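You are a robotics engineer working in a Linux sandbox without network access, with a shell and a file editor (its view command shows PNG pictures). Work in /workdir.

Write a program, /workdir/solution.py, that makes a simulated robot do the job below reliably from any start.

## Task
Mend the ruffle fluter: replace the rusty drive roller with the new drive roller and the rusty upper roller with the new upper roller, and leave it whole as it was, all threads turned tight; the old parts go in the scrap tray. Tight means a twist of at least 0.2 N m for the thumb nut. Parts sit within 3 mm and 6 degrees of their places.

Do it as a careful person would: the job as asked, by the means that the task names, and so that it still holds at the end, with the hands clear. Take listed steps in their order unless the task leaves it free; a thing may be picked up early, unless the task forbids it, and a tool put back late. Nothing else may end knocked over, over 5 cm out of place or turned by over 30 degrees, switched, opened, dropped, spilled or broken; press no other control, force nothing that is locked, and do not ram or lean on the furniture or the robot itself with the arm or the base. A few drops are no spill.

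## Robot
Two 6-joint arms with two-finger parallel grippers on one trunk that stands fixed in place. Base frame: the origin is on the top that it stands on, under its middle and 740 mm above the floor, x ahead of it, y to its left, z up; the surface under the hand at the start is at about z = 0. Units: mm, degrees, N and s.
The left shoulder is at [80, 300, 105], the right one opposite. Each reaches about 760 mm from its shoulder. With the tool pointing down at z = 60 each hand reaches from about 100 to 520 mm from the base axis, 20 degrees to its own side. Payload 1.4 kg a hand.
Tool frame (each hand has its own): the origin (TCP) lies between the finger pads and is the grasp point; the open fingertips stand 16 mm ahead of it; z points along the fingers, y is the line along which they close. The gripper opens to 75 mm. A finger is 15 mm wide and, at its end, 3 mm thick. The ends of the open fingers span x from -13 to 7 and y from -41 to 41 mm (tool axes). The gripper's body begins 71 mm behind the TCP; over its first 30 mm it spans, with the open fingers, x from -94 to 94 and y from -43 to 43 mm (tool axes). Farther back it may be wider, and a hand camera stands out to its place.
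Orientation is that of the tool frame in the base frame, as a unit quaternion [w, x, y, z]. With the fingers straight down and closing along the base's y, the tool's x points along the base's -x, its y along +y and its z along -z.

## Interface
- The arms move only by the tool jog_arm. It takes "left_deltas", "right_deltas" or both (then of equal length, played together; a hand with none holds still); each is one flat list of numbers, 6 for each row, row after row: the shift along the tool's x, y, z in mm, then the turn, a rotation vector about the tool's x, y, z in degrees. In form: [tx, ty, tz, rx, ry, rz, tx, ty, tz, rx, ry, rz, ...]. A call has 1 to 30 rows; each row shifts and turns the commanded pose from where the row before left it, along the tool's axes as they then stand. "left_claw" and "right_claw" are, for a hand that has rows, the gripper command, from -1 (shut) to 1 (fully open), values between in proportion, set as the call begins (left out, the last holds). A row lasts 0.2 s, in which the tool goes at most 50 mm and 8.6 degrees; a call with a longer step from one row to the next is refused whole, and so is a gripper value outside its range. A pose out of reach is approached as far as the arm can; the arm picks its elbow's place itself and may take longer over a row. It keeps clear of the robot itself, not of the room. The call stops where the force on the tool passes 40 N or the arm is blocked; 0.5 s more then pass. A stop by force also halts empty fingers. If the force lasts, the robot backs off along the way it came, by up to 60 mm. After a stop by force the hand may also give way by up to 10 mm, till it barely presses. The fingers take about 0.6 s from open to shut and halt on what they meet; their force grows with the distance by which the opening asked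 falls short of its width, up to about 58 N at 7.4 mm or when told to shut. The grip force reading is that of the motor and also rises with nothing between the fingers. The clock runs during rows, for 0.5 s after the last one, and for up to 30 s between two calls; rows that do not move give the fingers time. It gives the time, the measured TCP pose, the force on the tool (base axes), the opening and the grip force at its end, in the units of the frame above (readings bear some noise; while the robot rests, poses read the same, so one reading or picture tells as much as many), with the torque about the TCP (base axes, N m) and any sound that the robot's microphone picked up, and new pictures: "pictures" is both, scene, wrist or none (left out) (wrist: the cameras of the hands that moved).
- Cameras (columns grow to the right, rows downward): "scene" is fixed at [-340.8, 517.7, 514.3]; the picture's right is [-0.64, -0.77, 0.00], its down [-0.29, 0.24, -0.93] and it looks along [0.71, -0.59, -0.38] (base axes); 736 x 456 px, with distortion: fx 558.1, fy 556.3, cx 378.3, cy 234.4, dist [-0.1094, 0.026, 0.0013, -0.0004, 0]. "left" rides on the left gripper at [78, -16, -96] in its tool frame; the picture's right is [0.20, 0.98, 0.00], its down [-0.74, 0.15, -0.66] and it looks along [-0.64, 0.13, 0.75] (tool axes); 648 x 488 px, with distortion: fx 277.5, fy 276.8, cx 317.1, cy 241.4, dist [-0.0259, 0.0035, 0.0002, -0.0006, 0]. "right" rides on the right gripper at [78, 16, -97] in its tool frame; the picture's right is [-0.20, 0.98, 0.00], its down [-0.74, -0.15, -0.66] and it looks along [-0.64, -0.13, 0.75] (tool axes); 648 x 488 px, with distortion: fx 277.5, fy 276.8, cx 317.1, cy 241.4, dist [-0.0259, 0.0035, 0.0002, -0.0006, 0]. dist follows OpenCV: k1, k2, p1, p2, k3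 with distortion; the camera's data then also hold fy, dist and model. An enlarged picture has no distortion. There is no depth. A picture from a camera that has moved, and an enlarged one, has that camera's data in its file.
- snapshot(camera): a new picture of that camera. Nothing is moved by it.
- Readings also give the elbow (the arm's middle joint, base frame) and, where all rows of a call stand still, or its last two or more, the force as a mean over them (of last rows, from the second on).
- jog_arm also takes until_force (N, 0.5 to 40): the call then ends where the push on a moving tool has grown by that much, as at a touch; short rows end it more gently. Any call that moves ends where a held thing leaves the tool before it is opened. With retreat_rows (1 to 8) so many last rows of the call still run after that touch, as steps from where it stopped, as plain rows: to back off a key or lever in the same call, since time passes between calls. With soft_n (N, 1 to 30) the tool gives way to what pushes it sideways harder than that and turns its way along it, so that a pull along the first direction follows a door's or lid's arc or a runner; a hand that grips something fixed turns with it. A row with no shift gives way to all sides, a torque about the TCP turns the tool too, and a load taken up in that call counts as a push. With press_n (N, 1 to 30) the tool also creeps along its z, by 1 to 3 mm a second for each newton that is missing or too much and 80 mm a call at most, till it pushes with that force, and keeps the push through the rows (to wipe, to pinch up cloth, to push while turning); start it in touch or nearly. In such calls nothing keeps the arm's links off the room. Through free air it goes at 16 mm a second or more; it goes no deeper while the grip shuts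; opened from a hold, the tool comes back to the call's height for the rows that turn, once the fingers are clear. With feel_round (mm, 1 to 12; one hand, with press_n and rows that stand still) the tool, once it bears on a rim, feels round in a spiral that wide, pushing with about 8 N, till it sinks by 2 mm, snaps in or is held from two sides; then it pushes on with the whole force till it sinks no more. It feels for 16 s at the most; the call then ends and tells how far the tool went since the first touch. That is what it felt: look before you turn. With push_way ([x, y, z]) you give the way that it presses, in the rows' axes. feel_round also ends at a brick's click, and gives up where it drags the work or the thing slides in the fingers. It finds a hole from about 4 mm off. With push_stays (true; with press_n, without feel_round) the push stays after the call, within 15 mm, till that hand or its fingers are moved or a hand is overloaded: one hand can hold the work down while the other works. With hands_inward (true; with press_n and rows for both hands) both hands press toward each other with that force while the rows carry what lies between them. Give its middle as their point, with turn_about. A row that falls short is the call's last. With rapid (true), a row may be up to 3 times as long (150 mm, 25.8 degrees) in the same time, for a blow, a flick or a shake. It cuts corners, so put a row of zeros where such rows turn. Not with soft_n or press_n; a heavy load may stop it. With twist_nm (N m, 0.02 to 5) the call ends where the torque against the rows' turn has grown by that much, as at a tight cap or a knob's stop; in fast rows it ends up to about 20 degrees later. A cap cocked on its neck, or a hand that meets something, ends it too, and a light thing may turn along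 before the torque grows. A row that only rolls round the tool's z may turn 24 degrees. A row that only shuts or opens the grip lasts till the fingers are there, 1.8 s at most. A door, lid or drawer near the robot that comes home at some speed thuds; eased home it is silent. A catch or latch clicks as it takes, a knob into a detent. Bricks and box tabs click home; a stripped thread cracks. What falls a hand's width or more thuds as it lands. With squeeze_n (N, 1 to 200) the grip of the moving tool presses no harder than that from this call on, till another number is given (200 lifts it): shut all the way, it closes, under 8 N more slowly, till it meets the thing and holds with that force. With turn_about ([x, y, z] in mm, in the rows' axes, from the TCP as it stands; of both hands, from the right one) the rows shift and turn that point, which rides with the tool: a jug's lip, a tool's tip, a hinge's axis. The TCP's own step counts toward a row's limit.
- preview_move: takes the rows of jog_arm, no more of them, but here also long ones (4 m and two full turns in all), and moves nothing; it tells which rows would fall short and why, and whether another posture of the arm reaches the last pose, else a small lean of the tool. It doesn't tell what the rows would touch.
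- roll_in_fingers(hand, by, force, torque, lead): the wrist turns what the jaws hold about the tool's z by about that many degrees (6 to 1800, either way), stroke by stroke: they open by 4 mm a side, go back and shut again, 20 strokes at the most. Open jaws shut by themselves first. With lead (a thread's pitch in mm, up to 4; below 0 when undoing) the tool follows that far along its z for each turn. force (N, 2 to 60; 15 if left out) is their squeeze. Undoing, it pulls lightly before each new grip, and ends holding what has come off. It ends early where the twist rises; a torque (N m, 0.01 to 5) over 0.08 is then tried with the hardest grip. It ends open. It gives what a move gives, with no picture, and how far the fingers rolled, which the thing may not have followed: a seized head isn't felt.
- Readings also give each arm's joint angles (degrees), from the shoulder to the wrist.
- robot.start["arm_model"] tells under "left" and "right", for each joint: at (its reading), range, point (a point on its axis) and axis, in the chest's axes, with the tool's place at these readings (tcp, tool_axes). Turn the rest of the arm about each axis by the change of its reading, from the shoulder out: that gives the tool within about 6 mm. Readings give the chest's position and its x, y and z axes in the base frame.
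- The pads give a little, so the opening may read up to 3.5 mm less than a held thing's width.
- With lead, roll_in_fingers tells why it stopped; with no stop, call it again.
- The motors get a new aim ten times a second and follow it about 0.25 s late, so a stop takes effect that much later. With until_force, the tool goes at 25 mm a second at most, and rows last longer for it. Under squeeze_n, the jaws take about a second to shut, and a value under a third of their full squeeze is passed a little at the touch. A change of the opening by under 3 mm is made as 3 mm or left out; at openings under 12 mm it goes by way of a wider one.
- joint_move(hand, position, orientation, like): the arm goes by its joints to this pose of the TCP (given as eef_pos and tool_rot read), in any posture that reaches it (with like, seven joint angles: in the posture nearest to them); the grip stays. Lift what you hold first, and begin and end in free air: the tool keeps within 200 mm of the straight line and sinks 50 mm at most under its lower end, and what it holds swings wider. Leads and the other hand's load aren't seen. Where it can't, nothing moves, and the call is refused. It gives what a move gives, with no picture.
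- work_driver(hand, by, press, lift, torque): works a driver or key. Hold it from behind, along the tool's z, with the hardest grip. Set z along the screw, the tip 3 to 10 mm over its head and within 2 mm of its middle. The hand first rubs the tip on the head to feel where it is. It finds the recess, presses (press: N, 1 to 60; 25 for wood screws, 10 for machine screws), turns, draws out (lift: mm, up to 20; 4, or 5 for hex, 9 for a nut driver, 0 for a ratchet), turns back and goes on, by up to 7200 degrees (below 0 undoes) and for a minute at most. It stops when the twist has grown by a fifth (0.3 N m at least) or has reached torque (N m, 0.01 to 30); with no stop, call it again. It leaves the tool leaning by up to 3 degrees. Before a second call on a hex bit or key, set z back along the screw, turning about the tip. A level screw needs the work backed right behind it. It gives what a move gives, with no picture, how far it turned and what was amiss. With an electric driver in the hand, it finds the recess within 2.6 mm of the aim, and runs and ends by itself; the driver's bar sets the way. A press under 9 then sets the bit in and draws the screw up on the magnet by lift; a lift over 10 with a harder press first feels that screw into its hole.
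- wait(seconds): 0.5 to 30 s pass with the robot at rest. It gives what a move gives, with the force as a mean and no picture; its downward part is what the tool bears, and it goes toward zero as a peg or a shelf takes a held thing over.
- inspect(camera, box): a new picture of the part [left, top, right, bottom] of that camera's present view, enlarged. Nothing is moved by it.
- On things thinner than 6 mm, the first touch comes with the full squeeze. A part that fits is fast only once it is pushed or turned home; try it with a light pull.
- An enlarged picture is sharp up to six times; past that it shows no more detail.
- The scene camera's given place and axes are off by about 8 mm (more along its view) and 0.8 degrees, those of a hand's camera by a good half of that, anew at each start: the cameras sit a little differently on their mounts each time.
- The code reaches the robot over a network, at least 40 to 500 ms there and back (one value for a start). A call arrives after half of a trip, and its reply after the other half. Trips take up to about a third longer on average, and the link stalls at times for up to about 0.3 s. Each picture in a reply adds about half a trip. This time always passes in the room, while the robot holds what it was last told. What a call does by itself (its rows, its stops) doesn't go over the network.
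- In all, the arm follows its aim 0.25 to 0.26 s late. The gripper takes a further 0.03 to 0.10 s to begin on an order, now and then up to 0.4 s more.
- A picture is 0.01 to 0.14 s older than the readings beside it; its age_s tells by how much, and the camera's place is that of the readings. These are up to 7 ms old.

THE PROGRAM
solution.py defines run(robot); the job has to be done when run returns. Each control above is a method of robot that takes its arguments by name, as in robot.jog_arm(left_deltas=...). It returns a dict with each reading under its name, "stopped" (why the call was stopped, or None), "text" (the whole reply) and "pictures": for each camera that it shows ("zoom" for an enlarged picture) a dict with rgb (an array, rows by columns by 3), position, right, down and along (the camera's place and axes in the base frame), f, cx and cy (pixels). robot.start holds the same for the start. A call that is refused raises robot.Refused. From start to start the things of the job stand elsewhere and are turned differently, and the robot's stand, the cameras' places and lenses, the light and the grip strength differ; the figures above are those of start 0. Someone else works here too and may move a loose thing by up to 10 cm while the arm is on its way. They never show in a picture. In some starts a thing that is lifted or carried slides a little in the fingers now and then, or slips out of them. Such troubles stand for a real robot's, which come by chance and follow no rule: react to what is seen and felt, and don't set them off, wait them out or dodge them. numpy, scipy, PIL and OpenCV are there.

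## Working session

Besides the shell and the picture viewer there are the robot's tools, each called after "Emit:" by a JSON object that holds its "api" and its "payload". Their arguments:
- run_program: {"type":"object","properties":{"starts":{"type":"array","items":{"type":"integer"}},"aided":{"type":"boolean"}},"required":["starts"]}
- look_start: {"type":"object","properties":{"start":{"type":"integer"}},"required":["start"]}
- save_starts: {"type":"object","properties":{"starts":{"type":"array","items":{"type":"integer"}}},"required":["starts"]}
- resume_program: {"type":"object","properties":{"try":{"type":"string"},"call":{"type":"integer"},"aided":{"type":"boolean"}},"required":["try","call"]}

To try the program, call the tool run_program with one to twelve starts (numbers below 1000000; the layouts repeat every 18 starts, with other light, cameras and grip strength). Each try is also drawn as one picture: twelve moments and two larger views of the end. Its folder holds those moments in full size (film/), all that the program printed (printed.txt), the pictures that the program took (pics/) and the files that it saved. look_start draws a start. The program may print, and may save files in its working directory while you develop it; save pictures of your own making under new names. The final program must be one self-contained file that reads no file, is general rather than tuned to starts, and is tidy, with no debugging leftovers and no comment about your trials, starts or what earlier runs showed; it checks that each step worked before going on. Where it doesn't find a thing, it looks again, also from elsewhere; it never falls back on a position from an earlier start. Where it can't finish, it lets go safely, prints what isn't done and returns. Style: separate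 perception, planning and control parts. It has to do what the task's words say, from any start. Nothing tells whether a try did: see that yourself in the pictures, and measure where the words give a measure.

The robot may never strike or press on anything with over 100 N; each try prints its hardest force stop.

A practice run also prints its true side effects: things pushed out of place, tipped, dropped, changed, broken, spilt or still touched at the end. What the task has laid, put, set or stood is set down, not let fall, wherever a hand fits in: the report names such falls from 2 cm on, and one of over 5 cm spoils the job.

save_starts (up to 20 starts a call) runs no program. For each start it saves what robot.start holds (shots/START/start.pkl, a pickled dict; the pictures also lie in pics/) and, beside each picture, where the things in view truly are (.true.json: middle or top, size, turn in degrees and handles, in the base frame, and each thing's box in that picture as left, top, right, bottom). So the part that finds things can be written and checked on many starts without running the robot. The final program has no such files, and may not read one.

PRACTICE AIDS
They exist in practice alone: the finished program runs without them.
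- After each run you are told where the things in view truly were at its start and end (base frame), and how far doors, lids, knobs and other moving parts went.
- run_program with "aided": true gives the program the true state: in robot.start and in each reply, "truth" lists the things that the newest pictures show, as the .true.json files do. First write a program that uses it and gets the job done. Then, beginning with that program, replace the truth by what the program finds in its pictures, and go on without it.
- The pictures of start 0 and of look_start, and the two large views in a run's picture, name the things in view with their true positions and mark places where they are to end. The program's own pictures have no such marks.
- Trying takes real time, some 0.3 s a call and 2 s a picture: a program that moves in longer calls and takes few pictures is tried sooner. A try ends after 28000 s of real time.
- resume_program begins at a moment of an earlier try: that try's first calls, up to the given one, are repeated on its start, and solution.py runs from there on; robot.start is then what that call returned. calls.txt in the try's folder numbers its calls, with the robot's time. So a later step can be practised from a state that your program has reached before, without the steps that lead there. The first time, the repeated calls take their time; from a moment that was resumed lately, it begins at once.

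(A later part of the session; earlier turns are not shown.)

```bash
cd /workdir && wc -l src/*.py dev/*.py && cat src/a_geom.py src/b_models.py src/c_vision.py
```

```text
   107 src/a_geom.py
   150 src/b_models.py
   287 src/c_vision.py
   189 src/d_scene.py
    93 src/e_kin.py
   179 src/f_eye.py
   185 src/g_plan.py
   188 src/h_arm.py
   376 src/i_job.py
    13 src/z_run.py
    26 dev/arm0.py
    43 dev/base.py
    27 dev/bundle.py
     9 dev/chk.py
    17 dev/common.py
    63 dev/debug.py
    21 dev/dims0.py
    14 dev/dims1.py
    20 dev/e1.py
    32 dev/e10.py
    13 dev/e11.py
    13 dev/e2.py
    22 dev/e3.py
    15 dev/e4.py
    16 dev/e5.py
    36 dev/e6.py
    26 dev/e7.py
    16 dev/e8.py
    10 dev/e9.py
    17 dev/fing0.py
    52 dev/fing1.py
    65 dev/job.py
    30 dev/lib.py
    11 dev/mont.py
    14 dev/reach.py
     8 dev/t1.py
    15 dev/t10.py
    26 dev/t11.py
    21 dev/t12.py
    11 dev/t13.py
    16 dev/t14.py
    19 dev/t15.py
    14 dev/t16.py
    11 dev/t17.py
    20 dev/t2.py
    13 dev/t3.py
     9 dev/t4.py
    11 dev/t5.py
     9 dev/t6.py
    10 dev/t7.py
    24 dev/t8.py
    14 dev/t9.py
     8 dev/tr.py
   132 dev/vis0.py
    14 dev/x1.py
    11 dev/x2.py
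    16 dev/x3.py
    24 dev/x4.py
    26 dev/x5.py
  2877 total
"""Mends the ruffle fluter: both rusty rollers go to the scrap tray, the new ones take their places.

Lengths are in mm and angles in degrees. Poses are 4x4 matrices. The bench frame is that of the
bolted-down fluter: origin under its middle, y along the rollers (the knob at -y), z up.
"""
from collections import namedtuple
from contextlib import suppress
from functools import lru_cache, partial

import cv2
import numpy as np
from scipy.spatial.transform import Rotation


class Trouble(Exception):
    """A step did not work."""


# ================================================================ geometry

def turn(degrees):
    """Rotation matrix of a rotation vector."""
    return cv2.Rodrigues(np.radians(np.asarray(degrees, float)))[0]


def turn_of(matrix):
    """Rotation vector of a rotation matrix or a pose."""
    return np.degrees(Rotation.from_matrix(matrix[:3, :3]).as_rotvec())


def angle_of(matrix):
    return np.linalg.norm(turn_of(matrix))


def pose(at=(0, 0, 0), rotation=None):
    result = np.eye(4)
    result[:3, 3] = at
    if rotation is not None:
        result[:3, :3] = rotation
    return result


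def inverse(p):
    return pose(-p[:3, :3].T @ p[:3, 3], p[:3, :3].T)


def apply(p, points):
    return np.asarray(points, float) @ p[:3, :3].T + p[:3, 3]


def from_twist(twist):
    return pose(twist[:3], turn(twist[3:]))


def twist_of(p):
    return np.r_[p[:3, 3], turn_of(p)]


def adjoint(p):
    """Carries small twists from the frame of a pose to its parent frame."""
    r = p[:3, :3]
    return np.block([[r, np.radians(np.cross(p[:3, 3], r.T).T)], [np.zeros((3, 3)), r]])


def flat(x, y, z=0.0, yaw=0.0):
    return pose((x, y, z), turn((0, 0, yaw)))


def raised(p, height):
    return pose((0, 0, height)) @ p


def yaw_of(p):
    return np.degrees(np.arctan2(-p[0, 1], p[1, 1]))


def unit(vector):
    return vector / (np.linalg.norm(vector, axis=-1, keepdims=True) + 1e-12)


def angle_between(a, b):
    return np.degrees(np.arccos(np.clip(unit(a) @ unit(b), -1, 1)))


def swing(a, b):
    """The least rotation that brings direction a to direction b."""
    return turn(unit(np.cross(a, b)) * angle_between(a, b))


def box_corners(low, high):
    return np.array([(x, y, z) for x in (low[0], high[0]) for y in (low[1], high[1]) for z in (low[2], high[2])], float)


def spread(*deviations):
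    """Covariance of independent errors."""
    return np.diag(np.square(np.array(deviations, float)))


def hand_down(at, yaw=0.0, lean=0.0, toward=None):
    """Tool pose with the fingers down, leaning so that they point toward an azimuth.

    At yaw 0 the jaws close along y and the camera looks along +x.
    """
    azimuth = np.radians(yaw if toward is None else toward)
    leaning = turn(lean * np.array([np.sin(azimuth), -np.cos(azimuth), 0]))
    return pose(at, leaning @ turn((0, 0, yaw)) @ np.diag([-1.0, 1.0, -1.0]))


# ================================================================ perception: what things look like

COLOURS = {
    "table": (130, 128, 115), "black": (32, 32, 32), "red": (125, 25, 28), "brass": (135, 98, 25),
    "steel": (175, 175, 170), "rust": (78, 38, 26), "rusty knob": (50, 26, 22),
    "wood": (155, 103, 52), "blue": (38, 75, 125), "mirror": (175, 175, 170),
}
MATERIALS = list(COLOURS)


def shade(rgb):
    """Log brightness and two log chroma channels: steps in them hardly depend on the light."""
    log = np.log(np.asarray(rgb, np.float32) + 12)
    return np.stack([log.mean(-1), 1.5 * (log[..., 0] - log[..., 1]), log[..., 1] - log[..., 2]], -1)


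SHADES = shade(list(COLOURS.values()))

Solid = namedtuple("Solid", "round pose half material bevel")


def block(xs, ys, zs, material, bevel=0.5):
    spans = np.array([xs, ys, zs], float)
    return Solid(False, pose(spans.mean(1)), np.ptp(spans, axis=1) / 2, MATERIALS.index(material), bevel)


def peg(x, y, zs, diameter, material):
    """An upright cylinder."""
    half = np.array([diameter, diameter, np.ptp(zs)]) / 2
    return Solid(True, pose((x, y, np.mean(zs))), half, MATERIALS.index(material), 0)


def shaft(ys, diameter, material):
    """A cylinder on the y axis."""
    return peg(0, 0, ys, diameter, material)._replace(pose=pose((0, np.mean(ys), 0), turn((90, 0, 0))))


def placed(solids, where):
    return [solid._replace(pose=where @ solid.pose) for solid in solids]


def corners_of(solid):
    return apply(solid.pose, box_corners(-solid.half, solid.half))


def bottom_of(solid):
    steepness = np.abs(solid.pose[2, :3])
    if solid.round:
        steepness[:2] = np.hypot(*steepness[:2]), 0
    return solid.pose[2, 3] - steepness @ solid.half


def gaps(points, solids):
    """How far each point is from the nearest solid; below 0 inside one."""
    least = np.full(len(points), np.inf)
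    for solid in solids:
        local = np.abs(apply(inverse(solid.pose), points))
        if solid.round:
            local[:, 0], local[:, 1] = np.hypot(local[:, 0], local[:, 1]), 0
        beyond = local - solid.half
        least = np.minimum(least, np.linalg.norm(np.maximum(beyond, 0), axis=1) + np.minimum(beyond.max(1), 0))
    return least


STUDS = {"left": (-21, 74), "right": (21, -74)}
POST_TOP, PLATE_TOP, STUD_TOP = 89, 95, 107
NUT_HEIGHT = 34


def frame_shape():
    solids = [block((-49.7, 49.7), (-99.7, 99.7), (0, 15.5), "black", 2.5)]
    for end in (-1, 1):
        ys = (61 * end, 85 * end)
        solids += [block((-30, 30), ys, (15, 47), "black"),
                   block((-30, -5.5), ys, (47, POST_TOP), "black"),
                   block((5.5, 30), ys, (47, POST_TOP), "black"),
                   block((-12, 12), (95 * end, 121.8 * end), (0, 6.5), "black"),
                   peg(0, 112 * end, (6.5, 9), 9, "steel")]
    return solids + [peg(x, y, (POST_TOP, STUD_TOP), 6, "steel") for x, y in STUDS.values()]


def yoke_shape():
    """Origin: the middle of the plane that its feet stand on."""
    solids = [block((-7.8, 7.8), (-68, 68), (12.5, 24), "red", 1.5)]
    for end in (-1, 1):
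        solids += [block((-30, 30), (61.5 * end, 85 * end), (0, 6), "red"),
                   block((-8, 8), (63 * end, 72 * end), (6, 18), "red", 1)]
    return solids


def nut_shape():
    """Origin: the mouth of its thread."""
    return [peg(0, 0, (0, 24), 13.8, "brass"), peg(0, 0, (24, NUT_HEIGHT), 25.2, "brass")]


def roller_shape(material, knob):
    """Origin: the middle of the fluted barrel. A steel roller's end faces mirror what lies under them."""
    solids = [shaft((-58.8, 58.8), 27.8, material), shaft((-60.2, 60.2), 24.8, material),
              shaft((60, 84.4), 10, material), shaft((-92 if knob else -84.4, -60), 10, material)]
    if knob:
        solids.append(shaft((-104, -92), 44.5, knob))
    if material == "steel":
        solids += [shaft((60.2 * end, 60.25 * end), 24.9, "mirror") for end in (-1, 1)]
        solids += [shaft((84.95 * end, 85 * end), 8.4, "mirror") for end in (1, -1)[:1 if knob else 2]]
    return solids


def cradle_shape():
    solids = [block((-75, 75), (-100, 100), (0, 8), "wood")]
    for end in (-1, 1):
        ys = (66 * end, 80 * end)
        solids.append(block((-59, 59), ys, (8, 30), "wood"))
        solids += [block((x - 3, x + 3), ys, (30, 37), "wood") for x in (-49, -31, 31, 49)]
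    return solids


def tray_shape():
    solids = [block((-108, 108), (-123, 123), (0, 4), "blue")]
    for end in (-1, 1):
        solids += [block((105 * end, 110 * end), (-120, 120), (0, 30), "blue", 1.5),
                   block((-105, 105), (120 * end, 125 * end), (0, 30), "blue", 1.5)]
    return solids


# The outline of the finger at +y as its camera sees it, with y counted from its pad.
FINGER_OUTLINE = np.array([(7.9, 19.2, -45), (7.3, 6.5, -12.9), (6.7, 2, 14.8), (5.4, -0.2, 15.2),
                           (-4.2, -0.4, 14.8), (-16.5, -0.4, 1), (-36, 0, -22)])
FINGER_HULLS = [np.array([(8, 0, 16), (8, 2.5, 16), (-5, 0, 16), (-5, 2.5, 16), (8, 0, -13), (8, 7, -13),
                          (-30, 0, -13), (-30, 7, -13)]),
                np.array([(8, 0, -13), (8, 7, -13), (-30, 0, -13), (-30, 7, -13), (9, 0, -65), (9, 29, -65),
                          (-94, 0, -55), (-94, 35, -55)])]
GRIPPER_HULL = np.array([(x, y, z) for x in (-94, 8) for y in (-75, 75) for z in (-68, -105)])


def on_finger(points, side, opening):
    return (points + (0, opening / 2, 0)) * (1, side, 1)


@lru_cache(None)
def hand_points(opening):
    """Points on the fingers, the gripper's body and the camera, in the tool frame."""
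    levels, backs, thicknesses = np.array([(-71, -94, 30), (-60, -94, 30), (-45, -68, 19), (-13, -29, 7), (16, -5, 3)]).T
    finger = []
    for z in (16, 11, 5, -3, -13, -24, -36, -48, -60, -71):
        back, thickness = np.interp(z, levels, backs), np.interp(z, levels, thicknesses)
        finger += [(x, y, z) for x in np.linspace(back, 7, 2 + int((7 - back) / 12)) for y in (0, thickness)]
    body = [(x, y, z) for x in np.linspace(-94, 94, 11) for y in (-40, -13, 13, 40) for z in (-71, -110)]
    return np.vstack([on_finger(np.array(finger), side, opening) for side in (-1, 1)] + [body])


# ================================================================ perception: finding them in pictures

Edges = namedtuple("Edges", "points pixels normals steps")
Match = namedtuple("Match", "pose covariance score count")


def camera_pose(picture):
    axes = np.c_[picture["right"], picture["down"], picture["along"]]
    return pose(picture["position"], Rotation.from_matrix(axes).as_matrix())


class View:
    """A picture without distortion. Points and poses given to it are in the camera's frame."""

    def __init__(self, picture):
        rgb = np.asarray(picture["rgb"])
        self.size = np.array(rgb.shape[1::-1])
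        self.focal = picture["f"]
        self.centre = np.array([picture["cx"], picture["cy"]]) - 0.5
        if picture.get("dist") is not None:
            given, wanted = (np.array([[self.focal, 0, self.centre[0]], [0, fy, self.centre[1]], [0, 0, 1]])
                             for fy in (picture["fy"], self.focal))
            maps = cv2.initUndistortRectifyMap(given, np.asarray(picture["dist"], float), None, wanted,
                                               rgb.shape[1::-1], cv2.CV_32FC1)
            rgb = cv2.remap(rgb, *maps, cv2.INTER_LINEAR, borderMode=cv2.BORDER_REPLICATE)
        self.rgb = rgb
        self.free = np.ones(rgb.shape[:2], np.uint8)
        self._blurred = {}

    def blurred(self, sigma):
        if sigma not in self._blurred:
            self._blurred[sigma] = cv2.GaussianBlur(shade(self.rgb), (0, 0), sigma)
        return self._blurred[sigma]

    def project(self, points):
        return self.focal * points[..., :2] / np.maximum(points[..., 2:], 1) + self.centre

    def rays(self, pixels):
        return np.c_[(pixels - self.centre) / self.focal, np.ones(len(pixels))]

    def shows(self, points):
        pixels = self.project(points)
        inside = (points[:, 2] > 15) & (pixels > 3).all(1) & (pixels < self.size - 4).all(1)
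        column, row = np.clip(pixels, 0, self.size - 1).astype(int).T
        return inside & (self.free[row, column] > 0)

    def blot(self, mask, points):
        """Clears the part of a mask that the hull of the points covers."""
        corners = cv2.convexHull(self.project(points).clip(-1e4, 1e4).astype(np.int32))
        cv2.fillConvexPoly(mask, corners, 0)
        cv2.polylines(mask, [corners], True, 0, int(self.focal / 70))

    def hide_gripper(self, tool, opening):
        for hull in [on_finger(hull, side, opening) for hull in FINGER_HULLS for side in (-1, 1)] + [GRIPPER_HULL]:
            self.blot(self.free, apply(tool, hull))


def sample(image, pixels):
    pixels = pixels.astype(np.float32)
    return cv2.remap(image, pixels[..., 0], pixels[..., 1], cv2.INTER_LINEAR, borderMode=cv2.BORDER_REPLICATE)


def cast(solids, rays, starts=((0, 0, 0),)):
    """For rays, by default from the camera: at what multiple of itself each meets a solid, and which (-1: none)."""
    nearest, hit = np.full(len(rays), np.inf), np.full(len(rays), -1)
    for index, solid in enumerate(solids):
        eye, way = apply(inverse(solid.pose), starts), rays @ solid.pose[:3, :3] + 1e-12
        low, high = (-solid.half - eye) / way, (solid.half - eye) / way
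        enter, leave = np.minimum(low, high).max(1), np.maximum(low, high).min(1)
        if solid.round:
            a, b, c = ((u[:, :2] * v[:, :2]).sum(1) for u, v in ((way, way), (way, eye), (eye, eye)))
            root = np.sqrt(np.maximum(b * b - a * (c - solid.half[0] ** 2), 0))
            enter, leave = np.maximum(enter, (-b - root) / a), np.minimum(leave, (-b + root) / a)
        closer = (enter < leave) & (enter > 0) & (enter < nearest)
        nearest[closer], hit[closer] = enter[closer], index
    return nearest, hit


def materials_hit(solids, hit):
    return np.array([solid.material for solid in solids] + [MATERIALS.index("table")])[hit]


def materials_seen(solids, rays, depth, hit):
    """What shows where cast rays end: the material there, or that which a mirror shows."""
    seen = materials_hit(solids, hit)
    dull = [solid for solid in solids if MATERIALS[solid.material] not in ("steel", "mirror")]
    mirrored = seen == MATERIALS.index("mirror")
    if mirrored.any():
        rays, normals = rays[mirrored], np.array([solids[index].pose[:3, 2] for index in hit[mirrored]])
        bounced = rays - 2 * normals * (rays * normals).sum(1, keepdims=True)
        seen[mirrored] = materials_hit(dull, cast(dull, bounced, rays * depth[mirrored, None])[1])
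    return seen


def outline(solid, spacing):
    """Rows of (point on a contour of the solid, its tangent, the shift that its bevel causes)."""
    eye, half = inverse(solid.pose)[:3, 3], solid.half
    pieces = [np.zeros((0, 9))]

    def add_line(middle, axis, shift):
        count = max(2, int(2 * half[axis] / spacing))
        rows = np.tile(np.r_[middle, np.eye(3)[axis], shift], (count, 1))
        rows[:, axis] = ((np.arange(count) + 0.5) / count * 2 - 1) * (half[axis] - solid.bevel)
        pieces.append(rows)

    if solid.round:
        angles = np.linspace(0, 2 * np.pi, max(20, int(2 * np.pi * half[0] / spacing)), endpoint=False)
        cos, sin, zero = np.cos(angles), np.sin(angles), 0 * angles
        opening = np.arccos(min(1, half[0] / np.hypot(eye[0], eye[1])))
        for side in (-1, 1):
            pieces.append(np.c_[np.c_[cos, sin, side + zero] * half, -sin, cos, zero, zero, zero, zero])
            angle = np.arctan2(eye[1], eye[0]) + side * opening
            add_line(half * (np.cos(angle), np.sin(angle), 0), 2, np.zeros(3))
    else:
        for axis in range(3):
            for signs in ((-1, -1), (-1, 1), (1, -1), (1, 1)):
                corner = np.insert(np.array(signs, float), axis, 0)
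                if (corner * eye > half).sum() == 1:
                    out = unit(np.cross(np.eye(3)[axis], corner * half - eye))
                    out *= np.sign(out @ corner)
                    add_line(corner * half, axis, out * solid.bevel * (1 - out @ corner))
    rows = np.vstack(pieces).reshape(-1, 3, 3) @ solid.pose[:3, :3].T
    rows[:, 0] += solid.pose[:3, 3]
    return rows


def normals_at(view, points, tangents):
    along = unit(view.project(points + 0.01 * tangents) - view.project(points))
    return np.c_[along[:, 1], -along[:, 0]]


def visible_edges(view, solids, others, spacing=2.0):
    """The contours of the solids that part two materials in this view, with the step in shade to expect."""
    outlines = [outline(solid, spacing) for solid in solids]
    owner = np.concatenate([np.full(len(rows), index) for index, rows in enumerate(outlines)])
    rows = np.vstack(outlines)
    shown = view.shows(rows[:, 0])
    owner, (points, tangents, shifts) = owner[shown], rows[shown].transpose(1, 0, 2)
    pixels, normals = view.project(points), normals_at(view, points, tangents)
    aside = normals * view.focal / points[:, 2:]
    everything = solids + others
    rays = np.vstack([points, view.rays(pixels - aside), view.rays(pixels + aside)])
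    depth, hit = cast(everything, rays)
    before, after = materials_seen(everything, rays, depth, hit).reshape(3, -1)[1:]
    in_front = depth[:len(points)] > 1 - 0.4 / points[:, 2]
    keep = in_front & (before != after) & (hit.reshape(3, -1)[1:] == owner).any(0)
    points = (points + shifts)[keep]
    return Edges(points, view.project(points), normals[keep], (SHADES[after] - SHADES[before])[keep])


def finger_edges(view, tool, opening):
    starts, ways = FINGER_OUTLINE[:-1], np.diff(FINGER_OUTLINE, axis=0)
    counts = np.maximum(3, np.linalg.norm(ways, axis=1) // 1.5).astype(int)
    line = np.vstack([start + way * ((np.arange(count) + 0.5) / count)[:, None]
                      for start, way, count in zip(starts, ways, counts)])
    points = apply(tool, np.vstack([on_finger(line, side, opening) for side in (-1, 1)]))
    tangents = np.vstack([np.repeat(ways, counts, 0) * (-side, -1, -side) for side in (-1, 1)]) @ tool[:3, :3].T
    shown = view.shows(points)
    points, tangents = points[shown], tangents[shown]
    steps = np.tile(SHADES[0] - SHADES[1], (len(points), 1))
    return Edges(points, view.project(points), normals_at(view, points, tangents), steps)


def edge_strength(gradients, steps, sigma):
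    """How well the gradients (per pixel, across each edge) agree with the expected steps: 0 to 1."""
    along = np.einsum("nkc,nc->nk", gradients, unit(steps))
    agreement = np.clip(along / (np.linalg.norm(gradients, axis=2) + 1e-6), 0, 1)
    return along * agreement ** 2 * 5 * np.hypot(sigma, 1) / np.linalg.norm(steps, axis=1)[:, None]


def edge_candidates(view, edges, reach):
    """Offsets (in pixels, along the normals) and weights of the steps found near each expected edge."""
    sigma = 1 if reach < 14 else 2
    offsets = np.arange(-reach - 2, reach + 3)
    line = sample(view.blurred(sigma), edges.pixels[:, None] + offsets[:, None] * edges.normals[:, None])
    strength = edge_strength((line[:, 2:] - line[:, :-2]) / 2, edges.steps, sigma)
    left, middle, right = strength[:, :-2], strength[:, 1:-1], strength[:, 2:]
    peak = (middle > left) & (middle >= right) & (middle > 0.15)
    fraction = np.where(peak, 0.5 * (left - right) / np.minimum(left + right - 2 * middle, -1e-9), 0)
    return offsets[2:-2] + fraction, np.where(peak, np.tanh(middle), 0)


def best_shift(view, edges_at, guess, reach):
    """Slides the outline across the picture, by up to reach mm, to where it meets the most edges."""
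    edges = edges_at(guess)
    if len(edges.points) < 12:
        return guess, 0.0
    edges = Edges(*(field[::1 + len(field) // 250] for field in edges))
    scale = view.focal / np.median(edges.points[:, 2])
    sigma = max(1, round(scale * max(0.6, reach / 30)))
    ticks = np.arange(0, reach * scale + sigma, 1.5 * sigma)
    shifts = np.stack(np.meshgrid(*[np.r_[-ticks[:0:-1], ticks]] * 2), -1).reshape(-1, 2)
    pixels = edges.pixels[:, None] + shifts
    across = sigma * edges.normals[:, None]
    gradients = (sample(view.blurred(sigma), pixels + across) - sample(view.blurred(sigma), pixels - across))
    scores = np.tanh(edge_strength(gradients / (2 * sigma), edges.steps, sigma)).mean(0)
    best = (scores * (1 - 0.1 * (shifts ** 2).sum(1) / (reach * scale) ** 2)).argmax()
    middle = edges.pixels.mean(0)
    return pose(rotation=swing(*view.rays(np.array([middle, middle + shifts[best]])))) @ guess, scores[best]


def refine(view, edges_at, start, prior, covariance, reaches):
    """Moves a pose till its edges lie on those of the picture, holding it to the prior as the covariance says."""
    stiffness, current = np.linalg.inv(covariance), start
    for reach in reaches:
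        edges = edges_at(current)
        points, rows = edges.points, np.arange(len(edges.points))
        if len(points) < 12:
            return Match(prior, covariance, 0.0, len(points))
        scale = view.focal / np.median(points[:, 2])
        span = int(max(3, reach * scale))
        offsets, weights = edge_candidates(view, edges, span)
        slope = np.c_[edges.normals, -(edges.normals * points[:, :2]).sum(1) / points[:, 2]]
        slope = slope * view.focal / points[:, 2:] @ current[:3, :3]
        jacobian = np.c_[slope, np.radians(np.cross(apply(inverse(current), points), slope))]
        drift, step = twist_of(inverse(prior) @ current), np.zeros(6)
        for width in np.geomspace(0.7 * span, max(1, 0.25 * span), 6):
            support = weights / (1 + ((offsets - (jacobian @ step)[:, None]) / width) ** 2) ** 2
            chosen = rows, support.argmax(1)
            weighted = jacobian.T * support[chosen] / (width ** 2 + (0.5 * scale) ** 2)
            information = weighted @ jacobian + stiffness
            step = np.linalg.solve(information, weighted @ offsets[chosen] - stiffness @ drift)
        current = current @ from_twist(step)
    agrees = (weights[chosen] > 0.2) & (np.abs(offsets[chosen] - jacobian @ step) < max(1.2, 0.7 * scale))
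    return Match(current, np.linalg.inv(information), agrees.mean(), len(points))


def match(view, edges_at, prior, covariance):
    """The pose near the prior that explains the picture best; a doubtful prior is tried from several starts."""
    points = edges_at(prior).points
    if len(points) < 12:
        return Match(prior, covariance, 0.0, len(points))
    lever = adjoint(inverse(pose(points.mean(0))) @ prior)[:2]
    doubt = np.sqrt(np.trace(lever @ covariance @ lever.T))
    reaches = (7, 5, 3, 2, 1.2) if doubt > 4 else (3.5, 2, 1.2)
    best = refine(view, edges_at, prior, prior, covariance, reaches)
    draws = np.random.default_rng(0).multivariate_normal(np.zeros(6), covariance, 6 if doubt > 4 else 2)
    for draw in [np.zeros(6), *draws]:
        if best.score > 0.88:
            break
        start = best_shift(view, edges_at, prior @ from_twist(draw), min(45, 2 + 3 * doubt))[0]
        found = refine(view, edges_at, start, prior, covariance, reaches)
        if found.score > best.score + 0.02:
            best = found
    return best


def edges_of(view, solids, others=()):
    return lambda where: visible_edges(view, placed(solids, where), list(others))


def colour_mask(view, material):
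    """The pixels whose hue, with the colour cast taken out, is nearest to the material's."""
    shades = view.blurred(1)
    plain = (np.linalg.norm(shades[..., 1:], axis=2) < 0.6) & (shades[..., 0] > 4.2) & (view.free > 0)
    cast_by_light = np.median(shades[plain], axis=0)[1:] - SHADES[0, 1:] if plain.sum() > 500 else 0
    distances = np.linalg.norm(shades[..., None, 1:] - cast_by_light - SHADES[:, 1:], axis=3)
    return np.isin(distances.argmin(2), [index for index, name in enumerate(MATERIALS) if name.startswith(material)])


def on_level(view, camera, pixels, height):
    """The bench points at a height that pixels show."""
    rays = view.rays(pixels) @ camera[:3, :3].T
    return camera[:3, 3] + rays * (height - camera[2, 3]) / np.minimum(rays[:, 2:], -1e-3)


def footprint(points):
    """The middle and the direction of the least rectangle round level points, as a pose on the bench top."""
    middle, (width, length), yaw = cv2.minAreaRect(points[:, :2].astype(np.float32))
    return flat(*middle, 0, (yaw + 90 * (width > length) + 90) % 180 - 90)


def patches(view, camera, material, area, known=()):
    """Outlines of the patches of a material that no known solid explains; the nearest in area comes first."""
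    grid = np.stack(np.meshgrid(*map(np.arange, view.size)), -1).reshape(-1, 2)
    nearby = np.linalg.norm(on_level(view, camera, grid, 0) - camera[:3, 3], axis=1) < 650
    mask = view.free * (colour_mask(view, material) & nearby.reshape(view.free.shape))
    for solid in placed(known, inverse(camera)):
        if MATERIALS[solid.material].startswith(material) and view.shows(corners_of(solid)).any():
            view.blot(mask, corners_of(solid))
    mask = cv2.morphologyEx(mask, cv2.MORPH_OPEN, np.ones((4, 4), np.uint8))
    mask = cv2.morphologyEx(mask, cv2.MORPH_CLOSE, np.ones((9, 9), np.uint8))
    outlines = [contour[:, 0] for contour in cv2.findContours(mask, cv2.RETR_EXTERNAL, cv2.CHAIN_APPROX_SIMPLE)[0]]
    shares = np.array([cv2.contourArea(on_level(view, camera, pixels, 20)[:, :2].astype(np.float32)) / area
                       for pixels in outlines])
    return [outlines[index] for index in np.argsort(np.abs(np.log(shares + 1e-6))) if 0.15 < shares[index] < 5]
```

```bash
cd /workdir && cat src/d_scene.py src/e_kin.py
```

```text
# ================================================================ perception: the things of the job

HALF_TURN = flat(0, 0, 0, 180)
COMPASS = range(0, 360, 45)


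class Thing:
    """Something on the bench and where it is believed to be (None: not seen yet)."""
    material, area = "black", 20000

    def __init__(self, name, solids, home=None):
        self.name, self.solids, self.home = name, solids, home
        corners = np.vstack([corners_of(solid) for solid in solids])
        self.low, self.high = corners.min(0), corners.max(0)
        self.middle, self.size = (self.low + self.high) / 2, np.linalg.norm(self.high - self.low)
        self.holder, self.grip, self.last_rest = None, None, home
        self.dropped_at, self.askew = None, False

    @property
    def pose(self):
        return self.holder.tool @ self.grip if self.holder else self.last_rest

    @property
    def centre(self):
        return apply(self.pose, self.middle)

    def put(self, where):
        self.holder, self.grip, self.last_rest, self.dropped_at = None, None, where, None

    def lose(self):
        """It has to be looked for, beginning where it was last believed to be."""
        self.dropped_at, self.holder, self.grip = self.pose, None, None

    def corners(self, margin=0, where=None):
        return apply(self.pose if where is None else where, box_corners(self.low - margin, self.high + margin))

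    def covers(self, point, margin=0):
        """Whether a point is straight over or under it."""
        local = apply(inverse(self.pose), point)
        return (np.abs(local - self.middle) < (self.high - self.low) / 2 + margin)[:2].all()

    def twins(self, where):
        """The poses that look the same."""
        return [where, where @ HALF_TURN]

    def misfit(self, goal):
        """How far it is from a pose: mm and degrees."""
        offset = min((inverse(twin) @ self.pose for twin in self.twins(goal)), key=angle_of)
        return np.linalg.norm(offset[:3, 3]), angle_of(offset)

    def is_at(self, goal, shift, degrees):
        return np.less(self.misfit(goal), (shift, degrees)).all()

    def resting(self, yaw=0.0, tilt=(0, 0, 0)):
        """Its pose, so turned, when it rests on the bench with its middle over the origin."""
        where = flat(0, 0, 0, yaw) @ pose(rotation=turn(tilt)) @ pose(-self.middle)
        return raised(where, -min(bottom_of(solid) for solid in placed(self.solids, where)))

    def ways_to_lie(self):
        """How it may be found, if a patch of its colour runs along y."""
        return [self.resting()]

    def ways_to_leave(self):
        """How it may be set down for a change of grip."""
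        return [flat(0, 0, 0, yaw) @ self.ways_to_lie()[0] for yaw in COMPASS]


class Stand(Thing):
    """Something that parts lie in."""

    def __init__(self, name, solids, material, area):
        super().__init__(name, solids)
        self.material, self.area = material, area

    def ways_to_lie(self):
        return [self.resting(0), self.resting(90)]


class Yoke(Thing):
    material, area = "red", 5000
    width, entry, play = 16, STUD_TOP - POST_TOP, 4

    def __init__(self):
        super().__init__("yoke", yoke_shape(), flat(0, 0, POST_TOP))

    def grasps(self):
        """Tool poses that take it, in its own frame; the best come first."""
        return [hand_down((0, 0, 18.5), 90, lean) @ pose((0, 0, -6)) for lean in (5, 10, 15, 20, 25, -5, -15)]


class Nut(Thing):
    material, area = "brass", 750
    width, entry, play = 25.5, STUD_TOP - PLATE_TOP, 3.5
    LYING, TOPPLING = 75, 112

    def __init__(self, side):
        super().__init__(side + " thumb nut", nut_shape(), flat(*STUDS[side], PLATE_TOP))

    def twins(self, where):
        return [where @ flat(0, 0, 0, yaw) for yaw in range(0, 360, 15)]

    def misfit(self, goal):
        return np.linalg.norm(self.pose[:3, 3] - goal[:3, 3]), angle_between(self.pose[:3, 2], goal[:3, 2])

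    def ways_to_lie(self):
        lying = [self.resting(yaw, (0, self.LYING, 0)) for yaw in COMPASS]
        return [self.resting(), self.resting(0, (0, 180, 0)), *lying]

    def ways_to_leave(self):
        tilted = [self.resting(yaw, (0, tilt, 0)) for tilt in (self.LYING, self.TOPPLING) for yaw in COMPASS]
        return [self.resting(), *tilted]

    def grasps(self):
        """Grasps from above, for turning it; then slanted ones, for standing it up."""
        straight = [hand_down((0, 0, 29), 0, lean) @ pose((-0.5, 0, -11.5)) for lean in (3, 6, 9, 12, 15, 20)]
        slants = (42, -36, 48, 36, -30, -42, 60, -60, 75, -75, 90, -90, 140, -145)
        return straight + [pose((0, 0, 29), turn((0, -lean, 0))) @ hand_down((0, 0, 8)) for lean in slants]


class Roller(Thing):
    area, width, play = 4500, 28, 5.5

    def __init__(self, rusty, drive):
        self.material, self.drive = "rust" if rusty else "steel", drive
        knob = ("rusty knob" if rusty else "black") if drive else None
        name = ("rusty " if rusty else "new ") + ("drive roller" if drive else "upper roller")
        super().__init__(name, roller_shape(self.material, knob), flat(0, 0, 52 if drive else 80))
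        self.entry = POST_TOP + self.width / 2 - self.home[2, 3]
        if not rusty:
            self.put(None)

    def twins(self, where):
        return [where] if self.drive else [where, where @ HALF_TURN]

    def misfit(self, goal):
        tilt = min(angle_between(self.pose[:3, 1], twin[:3, 1]) for twin in self.twins(goal))
        return np.linalg.norm(self.pose[:3, 3] - goal[:3, 3]), tilt

    def ways_to_lie(self):
        """The knob props up one end of a drive roller."""
        return [self.resting(yaw, (-3.4, 0, 0)) for yaw in (0, 180)] if self.drive else [self.resting()]

    def grasps(self):
        return [hand_down((0, shift, 0), yaw, lean) @ pose((0, 0, -6))
                for shift in (0, -20, 20) for lean in (10, 14, 18, 22, 3) for yaw in (90, -90)]


class Scene:
    def __init__(self):
        self.frame = Thing("frame", frame_shape(), np.eye(4))
        self.tray = Stand("scrap tray", tray_shape(), "blue", 55000)
        self.cradle = Stand("cradle", cradle_shape(), "wood", 25000)
        self.yoke, self.nuts = Yoke(), [Nut(side) for side in STUDS]
        self.rusty_drive, self.rusty_upper = Roller(True, True), Roller(True, False)
        self.new_drive, self.new_upper = Roller(False, True), Roller(False, False)
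        self.things = [self.frame, self.tray, self.cradle, self.yoke, *self.nuts,
                       self.rusty_drive, self.rusty_upper, self.new_drive, self.new_upper]

    def known(self):
        return [thing for thing in self.things if thing.pose is not None and thing.dropped_at is None]

    def fluter(self):
        """The frame and the parts that sit in it."""
        return [thing for thing in self.known()
                if thing.home is not None and not thing.holder and thing.is_at(thing.home, 8, 5)]

    def stand_of(self, part):
        """The tray or the cradle, if a part last lay in it."""
        for stand in (self.tray, self.cradle):
            if stand.pose is not None and part.last_rest is not None and part is not stand:
                if stand.covers(apply(part.last_rest, part.middle)):
                    return stand
        return None

    def update(self, thing, where):
        """Notes where a thing rests; what lies in it has moved along."""
        for part in self.things:
            if self.stand_of(part) is thing and not part.holder:
                motions = [twin @ inverse(thing.pose) for twin in thing.twins(where)]
                part.last_rest = min(motions, key=angle_of) @ part.last_rest
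        thing.put(where)

    def solids(self, things):
        return [solid for thing in things for solid in placed(thing.solids, thing.pose)]

    def solids_besides(self, things):
        return self.solids([thing for thing in self.known() if thing not in things])


# ================================================================ perception: where the hands are

JOINTS = [0, 1, 3, 4, 5, 6]


def reading_pose(reply, hand):
    w, x, y, z = reply[hand + "_tool_rot"]
    return pose(reply[hand + "_eef_pos"], Rotation.from_quat([x, y, z, w]).as_matrix())


class Chain:
    """An arm as its readings describe it, in the robot's base frame."""

    def __init__(self, start, hand):
        model, chest = start["arm_model"][hand], np.array(start["chest position"])
        self.rest = np.array(model["at"])[JOINTS]
        self.low, self.high = np.array(model["range"])[JOINTS].T
        self.points = np.array(model["point"])[JOINTS] + chest
        self.axes = unit(np.array(model["axis"])[JOINTS])
        self.tool = pose(model["tcp"] + chest, Rotation.from_matrix(np.array(model["tool_axes"]).T).as_matrix())

    def forward(self, angles):
        """The tool's pose, and its twist (in its own axes) for a degree of each joint."""
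        link, twists = np.eye(4), []
        for point, axis, angle in zip(self.points, self.axes, angles - self.rest):
            twists.append(adjoint(link @ pose(point)) @ np.r_[0, 0, 0, axis])
            link = link @ pose(point) @ pose(rotation=turn(axis * angle)) @ pose(-point)
        tool = link @ self.tool
        return tool, adjoint(inverse(tool)) @ np.array(twists).T

    def solve(self, target, angles):
        """The joint angles for a tool pose, starting from the given ones; limits are not applied."""
        for _ in range(40):
            tool, jacobian = self.forward(angles)
            step = np.linalg.lstsq(jacobian, twist_of(inverse(tool) @ target), rcond=None)[0]
            angles = angles + step / max(1, np.abs(step).max() / 20)
            if np.abs(step).max() < 0.003:
                break
        return (angles + 180) % 360 - 180

    def margin(self, angles):
        return min((angles - self.low).min(), (self.high - angles).min())


class Belief:
    """Where a tool truly is on the bench, given its readings: a Kalman filter fed by pictures.

    The state holds an offset and a play for each joint, a shift of the arm's foot with its turn about z,
    and a shift of the tool.
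    """

    def __init__(self, chain, bench):
        self.chain, self.base = chain, inverse(bench)
        self.state = np.zeros(19)
        self.covariance = spread(*[1.8] * 6, *[0.15] * 6, 20, 20, 8, 5, 2, 2, 2)
        self.slack = np.zeros(6)

    def _parts(self, state):
        offsets = state[:6] + state[6:12] * self.slack
        return flat(*state[12:16]) @ self.base, offsets, pose(state[16:])

    @property
    def robot_frame(self):
        return self._parts(self.state)[0]

    def tool(self, angles, state=None):
        foot, offsets, tip = self._parts(self.state if state is None else state)
        return foot @ self.chain.forward(angles + offsets)[0] @ tip

    def angles(self, target, near):
        foot, offsets, tip = self._parts(self.state)
        return self.chain.solve(inverse(foot) @ target @ inverse(tip), near + offsets) - offsets

    def sensitivity(self, angles):
        back = inverse(self.tool(angles))
        return np.array([twist_of(back @ self.tool(angles, self.state + 0.01 * step)) / 0.01
                         for step in np.eye(len(self.state))]).T

    def moved(self, change):
        self.slack = np.clip(self.slack + change / 0.3, -1, 1)
        travel = np.abs(change)
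        self.loosen(np.sqrt(0.07 ** 2 * np.minimum(travel, 1) + 0.025 ** 2 * travel))

    def loosen(self, degrees):
        self.covariance[:6, :6] += spread(*degrees * np.ones(6))

    def learn(self, lever, expected, innovation, remaining):
        """Takes in a fit that moved a pose by innovation and cut its covariance from expected to remaining."""
        gain = self.covariance @ lever.T @ np.linalg.inv(expected)
        self.state = self.state + gain @ innovation
        self.covariance = self.covariance - gain @ (expected - remaining) @ gain.T
```

```bash
cd /workdir && cat src/f_eye.py
```

```text
# ================================================================ perception: the camera on a wrist

GOOD_FIT = 0.5
FIXED = spread(*[0.05] * 6)
Sighting = namedtuple("Sighting", "match where lever expected")


def looseness(where, shift, yaw, rise=0.3, tilt=0.2):
    """Covariance, in the frame of a bench pose, of a thing that can slide and turn on its support."""
    lever = adjoint(pose(rotation=where[:3, :3].T))
    return lever @ spread(shift, shift, rise, tilt, tilt, yaw) @ lever.T


def best_of(sightings):
    return max(sightings, key=lambda sighting: sighting.match.score, default=None)


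class Eye:
    """Takes pictures from where its arm stands, and corrects the scene and the arm's belief by them."""

    def __init__(self, robot, arm, scene):
        self.robot, self.arm, self.scene = robot, arm, scene
        picture = robot.start["pictures"][arm.hand]
        self.wide = View(picture)
        self.given_mount = inverse(camera_pose(picture)) @ reading_pose(robot.start, arm.hand)
        self.mount = self.given_mount

    @property
    def camera(self):
        return self.arm.tool @ inverse(self.mount)

    def look(self, points=None):
        """A picture, enlarged to the given bench points where there are any."""
        hand = self.arm.hand
        if points is None:
            picture = self.robot.snapshot(camera=hand)["pictures"][hand]
        else:
            picture = self.robot.inspect(camera=hand, box=self._box_round(points))["pictures"]["zoom"]
        self.arm.read(camera_pose(picture) @ self.given_mount)
        view = View(picture)
        view.hide_gripper(self.mount, self.arm.opening)
        return view

    def _box_round(self, points):
        whole = self.wide.size
        pixels = np.clip(self.wide.project(apply(inverse(self.camera), points)), 0, whole)
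        size = whole * np.clip((np.ptp(pixels, axis=0) / whole).max() * 1.1, 1 / 6, 1)
        corner = np.clip((pixels.min(0) + pixels.max(0) - size) / 2, 0, whole - size)
        return [int(value) for value in (*corner, *(corner + size))]

    def calibrate(self):
        """Finds how the camera sits on its mount from the outline of the fingers. Tells whether it could."""
        opening = self.arm.opening
        tips = [on_finger(FINGER_OUTLINE, side, opening + 30) for side in (-1, 1)]
        view = self.look(apply(self.arm.tool, np.vstack(tips + [[(20, 0, 30)]])))
        view.free[:] = 1
        lever = adjoint(inverse(self.given_mount))
        found = match(view, lambda tool: finger_edges(view, tool, opening), self.given_mount,
                      lever @ spread(3.5, 3.5, 5, 0.3, 0.3, 0.3) @ lever.T)
        if found.score > 0.7:
            self.mount = found.pose
        return found.score > 0.7

    def fit(self, view, solids, where, looseness, others):
        """Fits solids near a bench pose, allowing for their looseness and for the doubt about the arm."""
        belief, to_camera = self.arm.belief, inverse(self.camera)
        lever = -adjoint(inverse(where) @ self.arm.tool) @ belief.sensitivity(self.arm.angles)
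        expected = lever @ belief.covariance @ lever.T + looseness
        found = match(view, edges_of(view, solids, placed(others, to_camera)), to_camera @ where, expected)
        return Sighting(found, where, lever, expected)

    def accept(self, sighting):
        """Corrects the belief by a fit, and returns the bench pose of what was fitted."""
        innovation = twist_of(inverse(sighting.where) @ self.camera @ sighting.match.pose)
        self.arm.belief.learn(sighting.lever, sighting.expected, innovation, sighting.match.covariance)
        return self.camera @ sighting.match.pose

    def anchor(self, view=None):
        """Corrects the belief by the sight of the bolted-down fluter. Tells whether that was seen."""
        parts = self.scene.fluter()
        sighting = self.fit(view or self.look(), self.scene.solids(parts), np.eye(4), FIXED,
                            self.scene.solids_besides(parts))
        if sighting.match.score >= GOOD_FIT:
            self.accept(sighting)
        return sighting.match.score >= GOOD_FIT

    def find_fluter(self):
        """Ties a belief that knows only the robot's frame to the bench. Tells whether it could."""
        arm, yoke, view = self.arm, self.scene.yoke, self.look()
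        camera = self.camera
        for pixels in patches(view, camera, yoke.material, 2 * yoke.area)[:4]:
            arm.belief = Belief(arm.chain, footprint(on_level(view, camera, pixels, yoke.centre[2] + 4)))
            if self.anchor(view):
                return True
        arm.belief = Belief(arm.chain, np.eye(4))
        return False

    def spot(self, thing, shift, yaw, rise=0.3, tilt=0.2, good=GOOD_FIT):
        """Looks at a thing where it is believed to rest. Tells whether it is there."""
        if thing.askew:
            rise, tilt = max(rise, 2), max(tilt, 2)
        sighting = self.fit(self.look(thing.corners(4 + shift)), thing.solids, thing.pose,
                            looseness(thing.pose, shift, yaw, rise, tilt), self.scene.solids_besides([thing]))
        if sighting.match.score >= good:
            self.scene.update(thing, self.accept(sighting))
        return sighting.match.score >= good

    def gauge(self, thing):
        """Measures how a held thing lies between the fingers, where it may have slid. Tells whether it could."""
        view = self.look(thing.corners(10))
        lever = adjoint(inverse(thing.grip) @ pose((0, 0, 8)))
        others = placed(self.scene.solids_besides([thing]), inverse(self.camera))
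        best = None
        for slide, swivel in ((2.5, 3), (6, 10)):
            found = match(view, edges_of(view, thing.solids, others), self.mount @ thing.grip,
                          lever @ spread(slide, 0.6, slide, 0.6, swivel, 0.6) @ lever.T)
            if best is None or found.score > best.score + 0.03:
                best = found
            if best.score > 0.78:
                break
        if best.score >= GOOD_FIT:
            thing.grip = inverse(self.mount) @ best.pose
        return best.score >= GOOD_FIT

    def guesses(self, view, thing, pixels):
        """Poses of a thing that would give a patch: on the bench top, or on top of something else."""
        def lying_at(height):
            place = footprint(on_level(view, self.camera, pixels, height + thing.resting()[2, 3] + thing.middle[2]))
            return [raised(place, height) @ way for way in thing.ways_to_lie()]

        found = lying_at(0)
        if not isinstance(thing, Stand):
            for support, height in ((self.scene.frame, POST_TOP), (self.scene.cradle, 25)):
                if support.pose is not None and support.covers(lying_at(height)[0][:3, 3], 10):
                    found += lying_at(height)
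        return found

    def sight(self, thing):
        """Looks for a thing all over the view: where it has been, and at patches of its colour. Tells whether it is there."""
        view, others = self.look(), self.scene.solids_besides([thing])
        self.anchor(view)
        haunts = [where for where in (thing.last_rest, thing.dropped_at, thing.home) if where is not None]
        groups = [[where] for where in haunts if view.shows(apply(inverse(self.camera), thing.corners(0, where))).any()]
        groups += [self.guesses(view, thing, pixels)
                   for pixels in patches(view, self.camera, thing.material, thing.area, others)[:3]]
        play = (0.3, 0.2) if isinstance(thing, Stand) else (4, 5)
        sightings = []
        for guesses in groups:
            view = self.look(thing.corners(20, guesses[0]))
            sightings += [self.fit(view, thing.solids, guess, looseness(guess, 0.05 * thing.size + 3, 8, *play), others)
                          for guess in guesses]
        best = best_of(sighting for sighting in sightings if self._has_room(thing, sighting, others))
        if best is None or best.match.score < GOOD_FIT + 0.1:
            return False
        self.scene.update(thing, self.accept(best))
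        thing.askew = not isinstance(thing, Stand)
        return True

    def _has_room(self, thing, sighting, others):
        """Whether a fitted thing is neither under the bench top nor inside something else."""
        solids = placed(thing.solids, self.camera @ sighting.match.pose)
        inside = gaps(np.array([solid.pose[:3, 3] for solid in solids]), others).min() < -3.5
        return min(map(bottom_of, solids)) > -10 and (isinstance(thing, Stand) or not inside)

    def sort_out_cradle(self):
        """Finds which of the new rollers lies where in the cradle, and which way round."""
        scene = self.scene
        view, rollers = self.look(scene.cradle.corners(10)), (scene.new_drive, scene.new_upper)

        def score(places):
            solids = [solid for roller, place in zip(rollers, places) for solid in placed(roller.solids, place)]
            return self.fit(view, solids, np.eye(4), FIXED, scene.solids([scene.cradle])).match.score

        ways = [[cradle @ flat(x, 0, 35, yaw) for x in (-40, 40)]
                for cradle in scene.cradle.twins(scene.cradle.pose) for yaw in (0, 180)]
        for roller, place in zip(rollers, max(ways, key=score)):
            roller.put(place)
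```

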